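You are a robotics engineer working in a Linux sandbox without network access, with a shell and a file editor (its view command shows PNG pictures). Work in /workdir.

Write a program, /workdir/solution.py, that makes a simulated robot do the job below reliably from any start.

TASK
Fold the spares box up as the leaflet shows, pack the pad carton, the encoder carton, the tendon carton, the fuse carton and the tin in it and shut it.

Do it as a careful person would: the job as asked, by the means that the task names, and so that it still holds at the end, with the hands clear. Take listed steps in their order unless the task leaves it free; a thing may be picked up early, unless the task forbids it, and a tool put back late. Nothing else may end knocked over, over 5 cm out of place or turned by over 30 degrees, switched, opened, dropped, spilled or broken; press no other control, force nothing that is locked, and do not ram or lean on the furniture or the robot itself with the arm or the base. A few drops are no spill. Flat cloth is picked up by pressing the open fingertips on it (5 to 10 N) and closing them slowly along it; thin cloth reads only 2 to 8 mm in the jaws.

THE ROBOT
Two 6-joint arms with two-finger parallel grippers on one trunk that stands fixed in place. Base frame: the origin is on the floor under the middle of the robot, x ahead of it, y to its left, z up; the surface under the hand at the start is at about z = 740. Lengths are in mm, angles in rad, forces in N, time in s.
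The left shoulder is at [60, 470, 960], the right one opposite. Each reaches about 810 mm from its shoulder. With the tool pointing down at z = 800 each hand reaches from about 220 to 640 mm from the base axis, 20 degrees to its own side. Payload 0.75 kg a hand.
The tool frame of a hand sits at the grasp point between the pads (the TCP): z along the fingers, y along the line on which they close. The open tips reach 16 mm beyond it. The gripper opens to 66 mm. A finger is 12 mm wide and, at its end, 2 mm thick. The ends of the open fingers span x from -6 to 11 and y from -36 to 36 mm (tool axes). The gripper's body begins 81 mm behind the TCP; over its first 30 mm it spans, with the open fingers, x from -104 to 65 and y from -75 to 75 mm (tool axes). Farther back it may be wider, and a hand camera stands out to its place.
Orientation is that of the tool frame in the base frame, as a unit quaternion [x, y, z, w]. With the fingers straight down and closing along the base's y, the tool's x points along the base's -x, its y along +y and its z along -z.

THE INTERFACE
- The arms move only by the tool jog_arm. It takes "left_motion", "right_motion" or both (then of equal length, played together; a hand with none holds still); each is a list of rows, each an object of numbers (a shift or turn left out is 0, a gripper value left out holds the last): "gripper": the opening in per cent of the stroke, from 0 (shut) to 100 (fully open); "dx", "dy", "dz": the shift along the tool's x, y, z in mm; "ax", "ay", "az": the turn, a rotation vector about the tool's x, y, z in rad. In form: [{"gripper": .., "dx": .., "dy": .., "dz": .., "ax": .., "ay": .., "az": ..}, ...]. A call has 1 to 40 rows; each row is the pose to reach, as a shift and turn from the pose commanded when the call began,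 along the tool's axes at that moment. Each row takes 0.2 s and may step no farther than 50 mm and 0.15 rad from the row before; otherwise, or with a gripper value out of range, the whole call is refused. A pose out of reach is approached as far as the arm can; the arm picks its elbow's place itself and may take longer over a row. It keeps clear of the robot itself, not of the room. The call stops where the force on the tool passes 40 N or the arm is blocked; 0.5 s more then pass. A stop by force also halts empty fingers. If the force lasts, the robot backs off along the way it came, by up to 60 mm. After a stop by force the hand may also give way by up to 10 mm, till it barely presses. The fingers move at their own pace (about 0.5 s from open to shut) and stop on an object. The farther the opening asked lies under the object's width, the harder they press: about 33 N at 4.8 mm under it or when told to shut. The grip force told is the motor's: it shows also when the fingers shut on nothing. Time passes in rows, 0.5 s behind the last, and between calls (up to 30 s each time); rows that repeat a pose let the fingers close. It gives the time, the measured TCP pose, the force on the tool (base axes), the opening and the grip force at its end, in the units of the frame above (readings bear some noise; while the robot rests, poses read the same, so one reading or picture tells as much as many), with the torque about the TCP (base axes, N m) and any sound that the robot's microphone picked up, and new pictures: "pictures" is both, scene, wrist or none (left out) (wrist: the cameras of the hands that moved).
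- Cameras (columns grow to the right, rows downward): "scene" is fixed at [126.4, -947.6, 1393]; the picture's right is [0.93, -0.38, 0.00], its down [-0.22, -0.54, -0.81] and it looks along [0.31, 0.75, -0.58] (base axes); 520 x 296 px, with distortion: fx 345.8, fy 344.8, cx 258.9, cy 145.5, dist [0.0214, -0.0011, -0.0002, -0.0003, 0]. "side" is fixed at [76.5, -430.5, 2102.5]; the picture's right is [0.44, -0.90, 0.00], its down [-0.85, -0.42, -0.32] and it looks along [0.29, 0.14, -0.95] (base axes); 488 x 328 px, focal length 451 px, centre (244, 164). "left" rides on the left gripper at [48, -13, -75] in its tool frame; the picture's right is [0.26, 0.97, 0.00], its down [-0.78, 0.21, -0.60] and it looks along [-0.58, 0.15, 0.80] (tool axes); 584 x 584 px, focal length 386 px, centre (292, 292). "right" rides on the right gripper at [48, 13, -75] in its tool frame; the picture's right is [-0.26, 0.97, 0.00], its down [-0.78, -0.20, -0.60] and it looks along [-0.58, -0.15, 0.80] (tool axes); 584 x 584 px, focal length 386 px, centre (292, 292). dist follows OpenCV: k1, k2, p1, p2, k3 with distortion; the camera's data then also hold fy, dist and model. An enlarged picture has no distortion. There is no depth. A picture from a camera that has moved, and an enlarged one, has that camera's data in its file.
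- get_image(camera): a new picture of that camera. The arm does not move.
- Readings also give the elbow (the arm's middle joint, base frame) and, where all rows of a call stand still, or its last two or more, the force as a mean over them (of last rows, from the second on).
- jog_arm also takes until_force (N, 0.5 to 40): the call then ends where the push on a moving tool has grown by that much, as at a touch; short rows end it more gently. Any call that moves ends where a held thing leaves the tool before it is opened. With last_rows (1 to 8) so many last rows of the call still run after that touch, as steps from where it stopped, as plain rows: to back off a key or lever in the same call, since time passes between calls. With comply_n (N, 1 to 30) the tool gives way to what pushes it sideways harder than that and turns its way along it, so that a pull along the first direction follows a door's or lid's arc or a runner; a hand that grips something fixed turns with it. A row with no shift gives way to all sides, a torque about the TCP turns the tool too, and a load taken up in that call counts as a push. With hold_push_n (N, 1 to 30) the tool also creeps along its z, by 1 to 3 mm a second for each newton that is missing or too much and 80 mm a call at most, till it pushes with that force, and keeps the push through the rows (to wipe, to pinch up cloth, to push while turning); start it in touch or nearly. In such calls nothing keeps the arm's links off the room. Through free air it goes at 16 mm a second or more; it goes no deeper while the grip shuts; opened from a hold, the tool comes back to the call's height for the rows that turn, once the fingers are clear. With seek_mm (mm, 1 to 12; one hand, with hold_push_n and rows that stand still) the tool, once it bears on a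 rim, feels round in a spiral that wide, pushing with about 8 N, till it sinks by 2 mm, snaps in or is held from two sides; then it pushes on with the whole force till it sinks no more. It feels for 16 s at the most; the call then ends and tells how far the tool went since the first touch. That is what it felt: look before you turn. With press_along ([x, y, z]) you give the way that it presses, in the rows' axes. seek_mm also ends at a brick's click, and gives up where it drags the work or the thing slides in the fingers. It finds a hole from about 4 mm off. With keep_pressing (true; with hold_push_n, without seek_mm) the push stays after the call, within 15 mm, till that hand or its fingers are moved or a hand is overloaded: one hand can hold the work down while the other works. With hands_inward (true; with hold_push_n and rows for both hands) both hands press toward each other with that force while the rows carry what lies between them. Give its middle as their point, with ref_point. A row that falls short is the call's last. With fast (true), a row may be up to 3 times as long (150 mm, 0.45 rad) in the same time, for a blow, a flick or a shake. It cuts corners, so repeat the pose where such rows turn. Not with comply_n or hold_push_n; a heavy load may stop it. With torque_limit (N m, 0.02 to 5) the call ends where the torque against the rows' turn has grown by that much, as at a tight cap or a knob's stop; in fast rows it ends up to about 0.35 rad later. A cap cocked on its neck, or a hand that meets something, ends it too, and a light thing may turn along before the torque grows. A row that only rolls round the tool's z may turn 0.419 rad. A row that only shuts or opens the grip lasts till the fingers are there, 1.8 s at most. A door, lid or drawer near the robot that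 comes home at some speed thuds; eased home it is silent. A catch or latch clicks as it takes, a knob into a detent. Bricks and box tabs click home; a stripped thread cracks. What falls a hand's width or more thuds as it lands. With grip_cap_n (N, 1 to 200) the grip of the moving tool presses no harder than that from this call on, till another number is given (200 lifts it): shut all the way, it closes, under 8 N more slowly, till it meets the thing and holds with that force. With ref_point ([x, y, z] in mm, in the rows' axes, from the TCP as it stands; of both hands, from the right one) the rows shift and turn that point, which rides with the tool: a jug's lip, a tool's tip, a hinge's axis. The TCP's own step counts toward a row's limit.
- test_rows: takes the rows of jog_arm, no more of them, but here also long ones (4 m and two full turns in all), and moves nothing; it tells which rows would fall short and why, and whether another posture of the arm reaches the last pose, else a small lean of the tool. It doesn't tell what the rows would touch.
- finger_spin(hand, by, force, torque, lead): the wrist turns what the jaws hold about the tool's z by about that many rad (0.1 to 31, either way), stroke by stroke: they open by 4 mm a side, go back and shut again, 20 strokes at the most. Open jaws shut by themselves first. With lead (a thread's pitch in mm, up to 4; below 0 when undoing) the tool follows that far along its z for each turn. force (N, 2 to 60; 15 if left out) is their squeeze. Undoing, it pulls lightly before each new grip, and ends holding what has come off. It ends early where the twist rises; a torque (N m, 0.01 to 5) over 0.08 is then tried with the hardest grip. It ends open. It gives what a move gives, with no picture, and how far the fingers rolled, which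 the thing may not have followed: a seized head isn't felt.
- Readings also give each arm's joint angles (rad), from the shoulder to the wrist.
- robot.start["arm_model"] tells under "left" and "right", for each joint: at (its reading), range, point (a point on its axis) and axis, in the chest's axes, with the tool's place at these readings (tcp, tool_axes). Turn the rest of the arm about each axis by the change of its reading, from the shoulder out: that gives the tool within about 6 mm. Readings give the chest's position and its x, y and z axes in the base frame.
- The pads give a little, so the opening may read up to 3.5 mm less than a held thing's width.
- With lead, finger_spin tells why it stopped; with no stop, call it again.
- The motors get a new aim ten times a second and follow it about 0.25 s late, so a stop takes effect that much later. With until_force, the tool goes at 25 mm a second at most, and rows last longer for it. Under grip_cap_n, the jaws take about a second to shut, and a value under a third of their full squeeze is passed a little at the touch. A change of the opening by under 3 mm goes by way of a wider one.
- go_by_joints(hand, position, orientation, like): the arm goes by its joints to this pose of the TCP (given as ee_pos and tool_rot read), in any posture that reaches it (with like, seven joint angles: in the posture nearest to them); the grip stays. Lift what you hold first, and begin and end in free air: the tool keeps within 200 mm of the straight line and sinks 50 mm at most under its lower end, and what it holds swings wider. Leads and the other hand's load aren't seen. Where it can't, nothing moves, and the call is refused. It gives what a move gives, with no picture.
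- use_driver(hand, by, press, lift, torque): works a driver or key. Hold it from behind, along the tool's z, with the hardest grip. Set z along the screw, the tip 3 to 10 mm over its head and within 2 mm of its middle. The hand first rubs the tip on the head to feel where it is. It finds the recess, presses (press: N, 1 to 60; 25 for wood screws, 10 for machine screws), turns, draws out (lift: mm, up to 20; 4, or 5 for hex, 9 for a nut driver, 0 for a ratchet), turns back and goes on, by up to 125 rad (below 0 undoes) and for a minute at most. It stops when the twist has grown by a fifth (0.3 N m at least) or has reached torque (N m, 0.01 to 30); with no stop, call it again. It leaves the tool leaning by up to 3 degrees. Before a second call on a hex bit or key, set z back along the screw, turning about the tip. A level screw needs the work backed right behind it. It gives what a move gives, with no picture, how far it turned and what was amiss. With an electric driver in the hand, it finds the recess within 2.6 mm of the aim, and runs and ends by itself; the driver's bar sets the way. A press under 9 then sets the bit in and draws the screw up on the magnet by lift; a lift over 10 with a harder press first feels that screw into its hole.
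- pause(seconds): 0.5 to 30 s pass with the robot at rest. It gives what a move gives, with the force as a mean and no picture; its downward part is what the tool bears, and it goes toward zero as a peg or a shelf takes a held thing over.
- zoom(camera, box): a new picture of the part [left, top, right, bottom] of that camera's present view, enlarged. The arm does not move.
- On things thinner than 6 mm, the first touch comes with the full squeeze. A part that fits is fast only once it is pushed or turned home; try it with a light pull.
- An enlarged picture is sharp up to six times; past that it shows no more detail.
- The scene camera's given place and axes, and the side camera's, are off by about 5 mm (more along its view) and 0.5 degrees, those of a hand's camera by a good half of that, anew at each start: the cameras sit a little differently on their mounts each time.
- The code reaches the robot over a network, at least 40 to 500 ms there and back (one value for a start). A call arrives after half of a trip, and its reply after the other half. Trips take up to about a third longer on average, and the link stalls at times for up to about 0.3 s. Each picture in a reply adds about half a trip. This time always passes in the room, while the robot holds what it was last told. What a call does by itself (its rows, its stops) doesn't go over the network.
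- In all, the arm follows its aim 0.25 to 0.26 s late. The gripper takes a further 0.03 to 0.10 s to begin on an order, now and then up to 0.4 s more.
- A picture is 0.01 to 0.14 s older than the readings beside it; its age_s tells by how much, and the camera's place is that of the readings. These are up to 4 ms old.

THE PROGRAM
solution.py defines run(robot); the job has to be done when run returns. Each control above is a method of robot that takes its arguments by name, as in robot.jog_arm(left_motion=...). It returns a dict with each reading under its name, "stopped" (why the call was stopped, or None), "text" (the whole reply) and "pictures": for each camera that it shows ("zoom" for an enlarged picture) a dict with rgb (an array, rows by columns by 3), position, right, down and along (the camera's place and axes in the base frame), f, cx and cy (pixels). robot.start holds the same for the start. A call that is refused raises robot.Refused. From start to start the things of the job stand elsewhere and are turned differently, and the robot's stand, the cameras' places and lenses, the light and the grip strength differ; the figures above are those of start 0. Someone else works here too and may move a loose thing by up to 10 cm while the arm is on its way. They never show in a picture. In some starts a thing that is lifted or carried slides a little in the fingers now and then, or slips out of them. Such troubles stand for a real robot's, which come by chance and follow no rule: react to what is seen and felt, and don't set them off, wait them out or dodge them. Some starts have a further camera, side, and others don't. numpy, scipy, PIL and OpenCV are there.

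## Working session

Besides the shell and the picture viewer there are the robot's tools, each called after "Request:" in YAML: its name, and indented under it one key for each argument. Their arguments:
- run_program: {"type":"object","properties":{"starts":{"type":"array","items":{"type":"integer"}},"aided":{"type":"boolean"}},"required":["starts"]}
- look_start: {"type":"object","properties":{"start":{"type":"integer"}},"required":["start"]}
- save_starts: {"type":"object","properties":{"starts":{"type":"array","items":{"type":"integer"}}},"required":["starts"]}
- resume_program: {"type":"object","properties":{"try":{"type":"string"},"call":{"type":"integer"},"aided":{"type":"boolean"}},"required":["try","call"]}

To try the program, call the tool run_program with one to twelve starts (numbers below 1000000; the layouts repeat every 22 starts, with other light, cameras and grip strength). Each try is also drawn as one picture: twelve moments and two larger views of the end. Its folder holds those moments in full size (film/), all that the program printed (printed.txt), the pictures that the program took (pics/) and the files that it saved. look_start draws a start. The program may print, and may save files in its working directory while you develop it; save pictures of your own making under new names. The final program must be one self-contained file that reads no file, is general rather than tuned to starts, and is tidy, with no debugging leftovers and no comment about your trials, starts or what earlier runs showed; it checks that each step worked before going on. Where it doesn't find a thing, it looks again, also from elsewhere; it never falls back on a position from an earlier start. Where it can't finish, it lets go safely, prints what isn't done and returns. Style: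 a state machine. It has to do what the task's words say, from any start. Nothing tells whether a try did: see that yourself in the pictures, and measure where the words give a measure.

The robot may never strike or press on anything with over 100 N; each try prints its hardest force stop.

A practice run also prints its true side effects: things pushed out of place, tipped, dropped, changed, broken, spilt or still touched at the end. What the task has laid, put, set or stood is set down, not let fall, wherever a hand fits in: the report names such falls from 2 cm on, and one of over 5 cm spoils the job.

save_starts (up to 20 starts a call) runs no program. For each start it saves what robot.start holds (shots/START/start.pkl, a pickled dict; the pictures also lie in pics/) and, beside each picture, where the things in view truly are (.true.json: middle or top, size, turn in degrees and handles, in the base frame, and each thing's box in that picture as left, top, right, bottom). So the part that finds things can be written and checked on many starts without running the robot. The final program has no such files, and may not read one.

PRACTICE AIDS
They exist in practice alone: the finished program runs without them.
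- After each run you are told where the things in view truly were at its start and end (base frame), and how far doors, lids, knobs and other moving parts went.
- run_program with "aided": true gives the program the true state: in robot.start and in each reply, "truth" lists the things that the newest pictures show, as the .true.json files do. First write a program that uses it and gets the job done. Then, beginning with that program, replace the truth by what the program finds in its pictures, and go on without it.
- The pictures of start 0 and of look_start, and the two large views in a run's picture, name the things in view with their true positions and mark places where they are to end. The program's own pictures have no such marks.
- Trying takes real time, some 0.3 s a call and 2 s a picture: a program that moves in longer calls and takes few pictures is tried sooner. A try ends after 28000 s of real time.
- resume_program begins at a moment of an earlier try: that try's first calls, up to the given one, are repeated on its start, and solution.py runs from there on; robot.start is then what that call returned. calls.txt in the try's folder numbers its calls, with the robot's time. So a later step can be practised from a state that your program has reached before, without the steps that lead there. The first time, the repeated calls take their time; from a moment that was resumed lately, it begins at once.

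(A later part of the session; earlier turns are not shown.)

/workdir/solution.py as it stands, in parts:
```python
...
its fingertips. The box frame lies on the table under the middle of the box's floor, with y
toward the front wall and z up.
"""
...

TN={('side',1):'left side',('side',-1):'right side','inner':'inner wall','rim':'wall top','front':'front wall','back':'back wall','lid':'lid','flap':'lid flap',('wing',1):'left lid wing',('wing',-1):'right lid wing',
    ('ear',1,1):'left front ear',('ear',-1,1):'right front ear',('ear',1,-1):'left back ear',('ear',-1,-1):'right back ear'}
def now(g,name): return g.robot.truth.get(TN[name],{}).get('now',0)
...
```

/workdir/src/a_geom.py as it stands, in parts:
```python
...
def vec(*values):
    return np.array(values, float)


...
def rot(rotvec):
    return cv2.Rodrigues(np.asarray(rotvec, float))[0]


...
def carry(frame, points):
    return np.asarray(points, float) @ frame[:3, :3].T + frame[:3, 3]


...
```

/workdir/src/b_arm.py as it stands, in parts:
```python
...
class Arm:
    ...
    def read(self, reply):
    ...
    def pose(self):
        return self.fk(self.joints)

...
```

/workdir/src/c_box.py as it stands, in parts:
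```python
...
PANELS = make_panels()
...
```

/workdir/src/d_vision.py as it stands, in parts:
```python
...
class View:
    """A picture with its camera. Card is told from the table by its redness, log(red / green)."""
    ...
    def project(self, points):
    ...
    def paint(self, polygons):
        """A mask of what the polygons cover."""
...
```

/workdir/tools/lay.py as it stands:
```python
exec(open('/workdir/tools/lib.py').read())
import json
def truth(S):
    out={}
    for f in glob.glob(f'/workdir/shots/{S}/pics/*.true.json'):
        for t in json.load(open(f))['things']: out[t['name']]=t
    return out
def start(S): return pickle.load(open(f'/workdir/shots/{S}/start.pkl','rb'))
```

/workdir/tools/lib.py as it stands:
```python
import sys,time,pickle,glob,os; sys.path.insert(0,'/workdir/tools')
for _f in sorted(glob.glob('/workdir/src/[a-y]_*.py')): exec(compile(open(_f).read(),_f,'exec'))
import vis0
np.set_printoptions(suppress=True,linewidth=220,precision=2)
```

```bash
cd /workdir && f(){ cat runs/$1*/say.txt | sed 's/ r \[[^]]*\]//;s/left /L/g;s/right /R/g;s/back ear/be/g;s/front ear/fe/g;s/inner wall/in/;s/front wall/fw/;s/wall top/rim/;s/ tilt 0//;s/741.0//;s/\.0,/,/g;s/  */ /g;s/[LR]be=[0-9.]* //g' | grep -v 'stops so far' | cut -c1-185; }; for r in 042 043 044; do echo "## $r"; sed -n '/^def experiment/,/^SNAP/p' runs/$r*/solution.py | grep -v ^SNAP | cut -c1-260 | tail -n +3 | head -12; f $r | head -24; done; echo; f 041 | head -6; f 040 | head -16
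```

```text
## 042
    g.move(L,[hand(w.box,190,130,-40,0)]); g.call('get_image',camera='scene')
    rollover(g,L,R)

277 outside at [ -1.1 176. 39.2] d [-1.1 1.7 -0.7] w=66.2 g=0.0 F=10 | in=33.2 rim=1.4 fw=39.8 Lside=81.9 Rside=84.4 Lfe=81.7 | box [366, -115, ] -177.0
278 f1 at [ 1.5 106.2 68.7] d [1.5 1.4 0.9] w=66.1 g=0.1 F=12 | in=40.1 rim=3.5 fw=73.6 Lfe=85.9 Rfe=86.9 Lside=80.5 | box [366, -115, ] -177.0
279 psi=80 at [ 1.2 82.8 52.6] d [ 1.2 -0.6 3.9] w=66.2 g=0.0 F=11 | rim=10.0 in=65.3 fw=77.4 Lfe=86.8 Rfe=87.5 Lside=80.5 | box [366, -115, ] -177.0
280 psi=105 at [ 1.8 74.9 42.6] d [1.8 0.3 3.5] w=48.8 g=2.5 F=16 | rim=11.4 in=89.1 fw=75.6 Lfe=86.4 Rfe=87.2 Lside=80.4 | box [366, -115, ] -177.0
 STOP 281 stopped in row 5 (Lhand): the held thing Lthe tool; the commanded pose is now the measured one
Traceback (most recent call last):
 File "solution.py", line 797, in run
 try: experiment(rig)
 File "solution.py", line 1055, in experiment
 rollover(g,L,R)
 File "solution.py", line 1041, in rollover
 g.follow(L,[A(f1,p) for p in np.linspace(110,130,5)]); tell(g,L,'psi=130'); g.view(L)
 File "solution.py", line 311, in follow
 self.play({arm: arm.track(steps)}, False, **options)
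 File "solution.py", line 297, in play
 raise Trouble(reply["stopped"] or next(l for l in reply["text"].split("\n") if "out of reach" in l))
<run_path>.Trouble: stopped in row 5 (Lhand): the held thing Lthe tool; the commanded pose is now the measured one

== snap 281 end t=512.4
## 043
    L.told=L.tcp; g.call('get_image',camera='left')
    rollover(g,L,R,stage=1)

283 psi=130 at [ 4. 72.5 45.4] d [ 4. -4.4 14.3] w=34.4 g=0.2 F=13 | rim=8.5 in=92.1 fw=88.4 Lfe=89.3 Lside=83.3 Rside=83.7 | box [366, -115, ] -177.0
== snap 284 psi130 t=None
287 alone at [ 4.2 71.8 45.5] d [ 4.2 -5. 14.3] w=34.4 g=0.9 F=11 | rim=8.5 in=91.4 fw=89.0 Lfe=89.5 Lside=83.3 Rside=83.7 | box [366, -115, ] -177.0
288 psi=150 at [ 3.2 76.8 37.5] d [ 3.2 -1.1 12.5] w=24.8 g=1.9 F=12 | rim=10.7 in=125.7 fw=90.0 Lfe=89.6 Lside=85.4 Rside=85.4 | box [365, -115, ] -177.0
289 psi=165 at [ 2.7 77.8 34. ] d [ 2.7 -2.1 13.2] w=19.4 g=7.0 F=21 | rim=22.8 in=126.1 fw=90.4 Lfe=89.9 Lside=86.2 Rside=86.2 | box [365, -113, ] -177.0
291 psi=180 at [ 2.9 79. 33.9] d [ 2.9 -4.3 17.9] w=14.6 g=29.1 F=22 | rim=32.8 in=125.8 fw=90.5 Lfe=89.9 Lside=86.7 Rside=86.7 | box [365, -113, ] -177.0
292 shut at [ 3.4 79.3 32.3] d [ 3.4 -3.9 18.3] w=12.0 g=21.4 F=18 | rim=42.7 in=124.1 fw=90.5 Lfe=89.9 Lside=87.0 Rside=87.0 | box [366, -114, ] -177.0
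== snap 293 squeezed t=None
295 free at [ 2.7 83.2 91.2] d [2.7 0. 7.2] w=41.4 g=4.7 F=8 | in=104.2 fw=84.8 rim=25.1 Lfe=89.0 Lside=87.1 Rside=87.1 back wall=-2.0 | box [365, -98, 814.0] -176.0 tilt 3
== snap 296 end t=None
## 044
    g.anchor(L); tell(g,L,'anchored'); C=crease(g,'front',0)
    follow=lambda st,**k: g.follow(L,st,loose=True,**k)
    def S(z,o,F=0,cmd=None): T=hand(C,1.25-o/2,z,0,0); return T,o if cmd is None else cmd,-Z*F,T[:3,3]
    follow([S(30,18),S(26,18),S(20,18,2),S(14,18,3),S(12,18,3)]); tell(g,L,'down')
    follow([S(12,o,3) for o in (15,12,9,9)]); tell(g,L,'9'); say(heard(g))
    follow([S(12,8,3,0)]*5); tell(g,L,'shut'); say(heard(g)); g.view(L); snap(g,'shut')
    follow([S(12,o,2) for o in (14,20,20)]); tell(g,L,'20'); say(heard(g))
    follow([S(12,o,2) for o in (30,40,50,66)]); tell(g,L,'66'); g.view(L)
    g.move(L,[S(80,66)[0]]); tell(g,L,'up'); g.view(L)

294 anchored at [ 3.9 79.5 31.7] d [ 0.5 0.1 -0.5] w=8.9 g=30.6 F=15 | rim=52.0 in=123.9 fw=90.6 Lfe=90.0 Lside=87.4 Rside=87.4 back wall=-1.6 | box [367, -117, 743.0] -176.0 tilt 1
295 down at [-1.1 83.7 4.6] d [-1.1 4.9 -7.4] w=18.9 g=1.4 F=8 | fw=90.2 in=120.8 rim=46.1 Lfe=89.8 Lside=87.4 Rside=87.5 | box [364, -108, 742.0] -176.0
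296 9 at [-1.3 85.5 2. ] d [ -1.3 2.2 -10. ] w=10.5 g=10.8 F=9 | fw=90.5 in=121.4 rim=55.6 Lfe=90.0 Lside=87.6 Rside=87.6 | box [364, -109, 742.0] -176.0
297 shut at [-1.7 87.8 2.2] d [-1.7 4. -9.8] w=8.2 g=26.1 F=22 | fw=90.5 in=120.9 rim=58.5 Lfe=90.0 Lside=87.7 Rside=87.7 | box [363, -108, 742.0] -176.0
== snap 298 shut t=None
299 20 at [-2.4 84.5 2.5] d [-2.4 6.7 -9.5] w=20.2 g=2.3 F=12 | fw=89.8 in=117.5 rim=48.1 Lfe=89.6 Lside=87.7 Rside=87.7 | box [362, -106, ] -176.0
Traceback (most recent call last):
 File "solution.py", line 810, in run
 try: experiment(rig)
 File "solution.py", line 1076, in experiment
 follow([S(12,o,2) for o in (30,40,50,66)]); tell(g,L,'66'); g.view(L)
 File "solution.py", line 1070, in <lambda>
 follow=lambda st,**k: g.follow(L,st,loose=True,**k)
 File "solution.py", line 324, in follow
 self.play({arm: arm.track(steps)}, False, **options)
 File "solution.py", line 230, in track
 q = self.solve(there)
 File "solution.py", line 189, in solve
 raise Trouble(f"the {self.name} hand can't reach {np.round(tip[:3, 3])}")
<run_path>.Trouble: the Lhand can't reach [367. -45. 752.]

== snap 299 end t=534.3

 look 56 54 [3.6 1.8 0.3]
229 under at [ -2.2 171. 10.4] d [-2.2 -0.4 -0.2] w=39.0 g=0.0 F=12 | in=15.2 Lfe=-4.3 Rfe=85.0 Lside=83.0 Rside=85.0 | box [373, -111, 742.0] -176.0
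230 pinched at [ -1.5 180. 4.5] d [-1.5 1.5 0.6] w=15.6 g=8.2 F=7 | in=13.8 Lfe=-4.3 Rfe=84.9 Lside=83.0 Rside=85.0 | box [373, -110, 742.0] -176.0
232 raised at [ -0.1 157.9 35.4] d [-0.1 -1.2 2.6] w=2.3 g=30.9 F=8 | in=47.9 rim=12.8 Lfe=-4.3 Rfe=84.6 Lside=83.0 Rside=85.0 | box [376, -115, 742.0] -176.0
234 holding at [ -0.8 171.5 25.7] d [-0.8 2.5 -0.2] w=2.1 g=30.8 F=9 | in=38.1 rim=3.2 Lfe=-4.3 Rfe=84.6 Lside=83.0 Rside=85.0 | box [374, -112, ] -176.0
== snap 234 held t=406.2
 look 68 66 [3.2 1.6 0.6]
 look 92 111 [3.8 1. 0.5]
196 got at [-82.1 -2.8 11.7] d [-0.7 -2.8 -2.3] w=2.0 g=31.0 F=7 | Rside=89.4 Rbe=-9.8 Rfe=-9.6 Lside=83.0 in=15.2 Lbe=-4.8 | box [367, -154, 743.0] -175.0 tilt 1
198 moved at [-81.9 -1. 14.1] d [-0.5 -1. -0.9] w=2.0 g=31.3 F=4 | Rside=88.6 Rbe=-9.8 Rfe=-9.6 Lside=83.0 in=15.2 Lbe=-4.8 | box [374, -116, 744.0] -176.0 tilt 2
 look 80 110 [3.8 0.3 0.3]
205 item at [ -8.2 230.5 4. ] d [-2.4 5.8 -1. ] w=38.9 g=31.6 F=5 | in=15.2 Rfe=-9.6 Lfe=-4.4 Rside=84.8 Lside=83.0 | box [374, -116, 742.0] -176.0
211 hold at [ -5.2 -126.7 5.5] d [-5.2 -1.7 1.3] w=0.2 g=22.6 F=28 | Rbe=-9.8 Lbe=-4.8 Llid wing=0.7 Rside=84.8 Lside=83.0 | box [375, -116, ] -176.0
 look 139 180 [4.6 0.2 0.1]
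215 got at [-83.2 130.6 32.6] d [-1.8 3.4 0.6] w=1.7 g=31.4 F=8 | Rbe=-9.8 Lbe=-4.8 in=15.2 Rside=89.5 | box [375, -116, 742.0] -176.0 tilt 1
216 75 at [-36.4 96.9 30.4] d [ 2.5 2.3 -2.1] w=1.7 g=31.3 F=25 | Rfe=73.0 Rbe=-9.8 lid=0.6 in=15.2 Lbe=-4.8 Rside=89.5 | box [375, -116, 742.0] -176.0
217 150 at [-58.3 45.4 31.6] d [ 1.1 0.3 -0.9] w=1.7 g=30.7 F=22 | Rfe=148.7 Rside=88.7 Rbe=-9.8 lid=0.6 Lbe=-4.7 | box [374, -111, 742.0] -176.0
221 free at [-38. 84.3 90.8] d [-0.6 1.1 0.8] w=24.9 g=0.0 F=7 | Rfe=85.1 Rbe=-9.8 lid=0.6 Lbe=-4.7 Rside=85.1 | box [374, -111, ] -176.0
== snap 224 ear1 t=387.2
 look 64 64 [3.7 1.5 0.1]
230 raised at [ -0.5 144.9 41.9] d [-0.5 0.6 1. ] w=0.2 g=24.4 F=17 | in=16.9 rim=0.8 Rfe=84.7 Lfe=-4.3 Lside=83.0 Rside=85.0 | box [372, -113, ] -176.0
232 holding at [ -2.9 179.9 20.1] d [-2.9 7.6 -9. ] w=0.2 g=24.6 F=4 | in=16.9 rim=0.8 Lfe=-4.3 Rfe=84.7 Lside=83.0 Rside=85.0 | box [372, -113, ] -176.0
```

```bash
cd /workdir && cat > /tmp/c.py <<'EOF'
exec(open('/workdir/tools/lay.py').read())
rows={}
for S in list(range(24))+[44,45]:
    T=truth(S); st=start(S); b=T['spares box']; B=pose((*b['centre'][:2],740),rot(Z*np.radians(b['yaw']+180)))
    for cam in ('scene','left','right'):
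        v=View(st['pictures'][cam]); yel=v.log[...,1]-v.log[...,2]; F=np.dstack([v.red,yel,v.light])
        m=v.paint([carry(B,p[3]) for p in PANELS.values()]); k=np.ones((9,9),np.uint8)
        inside=(cv2.erode(m,k)>0)&(v.light>np.log(70)); ring=(cv2.dilate(m,k,iterations=3)>0)&(cv2.dilate(m,k)==0)&(v.light>np.log(70))
        if inside.sum()<300 or ring.sum()<300: continue
        t=np.median(F[ring],0); rows.setdefault('table',[]).append(t); rows.setdefault('card',[]).append(np.median(F[inside],0)-t)
        for n in ('pad carton','encoder carton','tendon carton','fuse carton','tin'):
            if n in T:
                c=vec(*T[n]['centre']); c[2]=T[n]['foot_top_z'][1]; P=c+np.array([(x,y,0) for x in range(-10,11,4) for y in range(-10,11,4)]); p=v.project(P)
                if (p>2).all() and (p<np.array(v.red.shape[::-1])-2).all():
                    f=np.median([F[int(y),int(x)] for x,y in p],0)
                    if f[2]>np.log(55): rows.setdefault(n,[]).append(f-t)
for n,r in rows.items():
    r=np.array(r); print(n,len(r)); print(np.percentile(r,[0,10,50,90,100],axis=0).T)
EOF
python3 /tmp/c.py; cat tools/ov.py
```

```text
table 74
[[0.02 0.04 0.1  0.13 0.17]
 [0.2  0.24 0.29 0.34 0.36]
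 [4.91 5.03 5.14 5.27 5.45]]
card 74
[[-0.    0.05  0.07  0.07  0.08]
 [-0.    0.03  0.05  0.08  0.1 ]
 [-0.17 -0.12 -0.09 -0.01  0.24]]
pad carton 50
[[-0.08  0.27  0.68  0.8   0.9 ]
 [-0.21 -0.16 -0.14 -0.04 -0.02]
 [-1.04 -0.19 -0.09  0.    0.1 ]]
encoder carton 43
[[-0.55 -0.46 -0.4  -0.17 -0.06]
 [-0.64 -0.58 -0.52 -0.3  -0.14]
 [-1.16 -0.47 -0.33 -0.21 -0.15]]
tendon carton 49
[[-0.61 -0.46 -0.41 -0.08 -0.04]
 [-0.15 -0.02  0.02  0.06  0.13]
 [-1.38 -0.56 -0.39 -0.2  -0.01]]
fuse carton 43
[[-0.06  0.03  0.12  0.14  0.16]
 [-0.1   0.11  0.77  0.95  1.07]
 [-1.24 -0.23 -0.06  0.01  0.2 ]]
tin 39
[[-0.1  -0.09 -0.07 -0.01  0.07]
 [-0.25 -0.22 -0.19 -0.02  0.03]
 [-1.02 -0.2  -0.    0.19  0.44]]
# ov.py RUN call [call...] : overlay of the model (state after the look) on pictures
import sys,pickle,glob
src=''.join(open(f).read()+'\n' for f in sorted(glob.glob('/workdir/src/[a-e]_*.py'))); exec(src)
run=glob.glob(f'/workdir/runs/{sys.argv[1]}*')[0]; log=pickle.load(open(run+'/log.pkl','rb')); st=pickle.load(open(sorted(glob.glob(run+'/snap_*'))[-1],'rb'))
arms={k:Arm(st['start'],k) for k in ('left','right')}; want=[int(a) for a in sys.argv[2:]]; ims=[]
for i,(n,name,kw,r,S,x) in enumerate(log):
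    for k,a in arms.items():
        if k+'_ee_pos' in r: a.read(r)
    if name=='get_image' and not want: print(n,kw['camera'],end='; ')
    if n in want:
        c=kw['camera']; v=View(r['pictures'][c],arms.get(c)); w=World(); w.x=log[min(i+1,len(log)-1)][5].copy(); w.x[47:]=0; w.aim(v)
        im=np.ascontiguousarray(v.rgb[...,::-1]); flat,panels,px,nr,mask=w.outline(v)
        for p in px: cv2.circle(im,tuple(np.clip(p,-9,999).astype(int)),1,(0,255,0),-1)
        cv2.putText(im,f'{n} {c}',(3,14),0,0.5,(0,255,255),1); ims.append(cv2.resize(im,(500,500*im.shape[0]//im.shape[1]),interpolation=cv2.INTER_AREA))
if ims:
    H=max(i.shape[0] for i in ims); ims=[np.pad(i,((0,H-i.shape[0]),(0,0),(0,0))) for i in ims]; c=min(3,len(ims))
    while len(ims)%c: ims.append(ims[0]*0)
    cv2.imwrite('/workdir/out/a.png',np.vstack([np.hstack(ims[i:i+c]) for i in range(0,len(ims),c)]))
```

```bash
cd /workdir && cat > /tmp/m.py <<'EOF'
exec(open('/workdir/tools/lib.py').read())
fs=[]
for r in ('029','037','040','041','051','057','060'):
    f=[x for x in sorted(glob.glob(f'/workdir/runs/{r}*/pics/*.png')) if 'left' in x or 'right' in x]; print(r,len(f))
    fs+=[f[len(f)//3]] if f else []
    if r in('051',): fs+=[f[-2]]
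ims=[]
for f in fs[:8]:
    im=cv2.imread(f); l=np.log(cv2.GaussianBlur(im.astype(np.float32),(0,0),1.2)+4); red=l[...,2]-l[...,1]; yel=l[...,1]-l[...,0]
    c=cv2.applyColorMap(np.clip((red+0.02)/0.35*255,0,255).astype(np.uint8),cv2.COLORMAP_TURBO); c[l.max(2)<np.log(50)]=0
    ims.append(np.vstack([cv2.resize(x[:440],(390,294),interpolation=cv2.INTER_AREA) for x in (im,c)]))
cv2.imwrite('/workdir/out/a.png',np.vstack([np.hstack(ims[:4]),np.hstack(ims[4:8])]))
EOF
python3 /tmp/m.py
```

```text
029 9
037 3
040 8
041 10
051 14
057 0
060 9Traceback (most recent call last):
  File "/tmp/m.py", line 12, in <module>
    cv2.imwrite('/workdir/out/a.png',np.vstack([np.hstack(ims[:4]),np.hstack(ims[4:8])]))
                                     ~~~~~~~~~^^^^^^^^^^^^^^^^^^^^^^^^^^^^^^^^^^^^^^^^^^
    return _nx.concatenate(arrs, 0, dtype=dtype, casting=casting)
           ~~~~~~~~~~~~~~~^^^^^^^^^^^^^^^^^^^^^^^^^^^^^^^^^^^^^^^
ValueError: all the input array dimensions except for the concatenation axis must match exactly, but along dimension 1, the array at index 0 has size 1560 and the array at index 1 has size 1170
```

View /workdir/out/a.png

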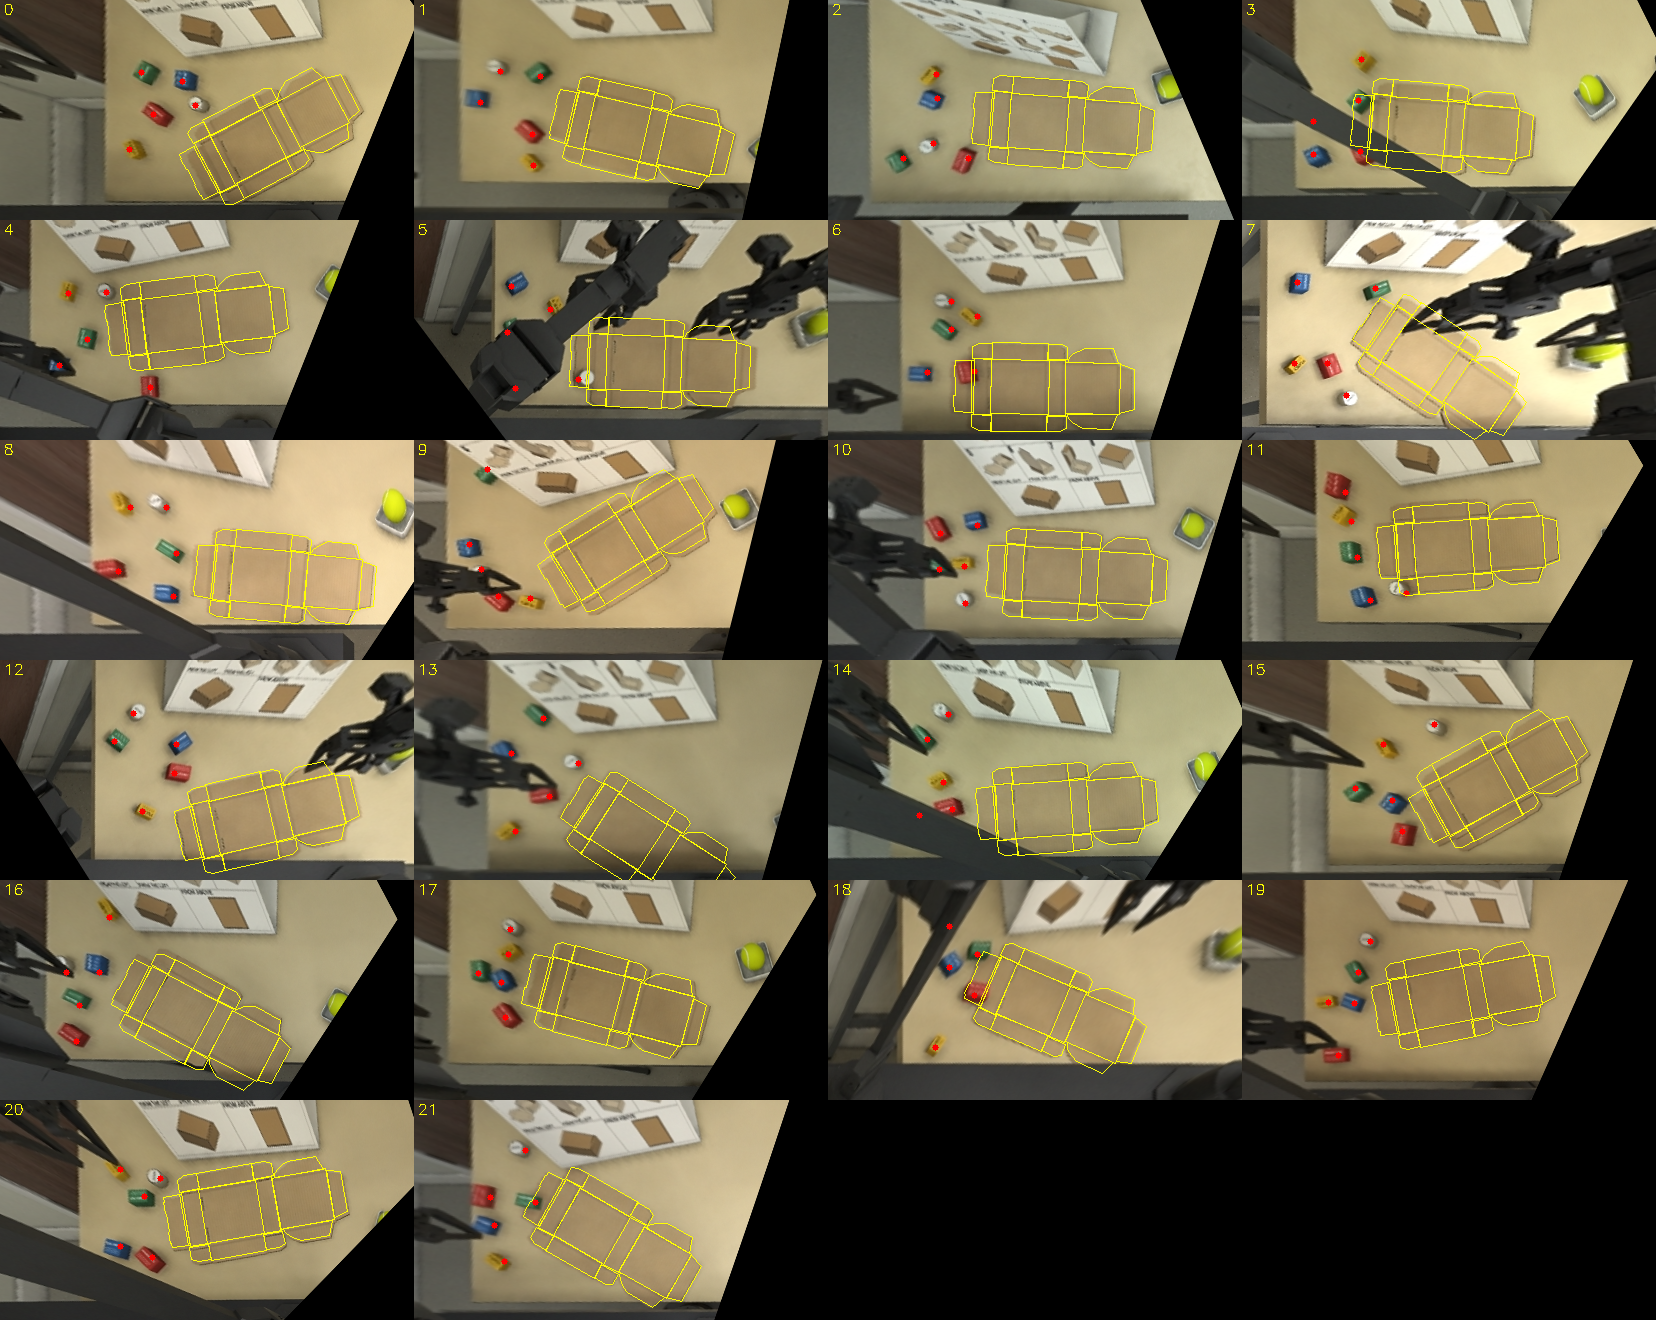

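```bash
cd /workdir && sed -i "s/'057'/'062'/" /tmp/m.py && python3 /tmp/m.py >/dev/null
```

```text
(no output)
```

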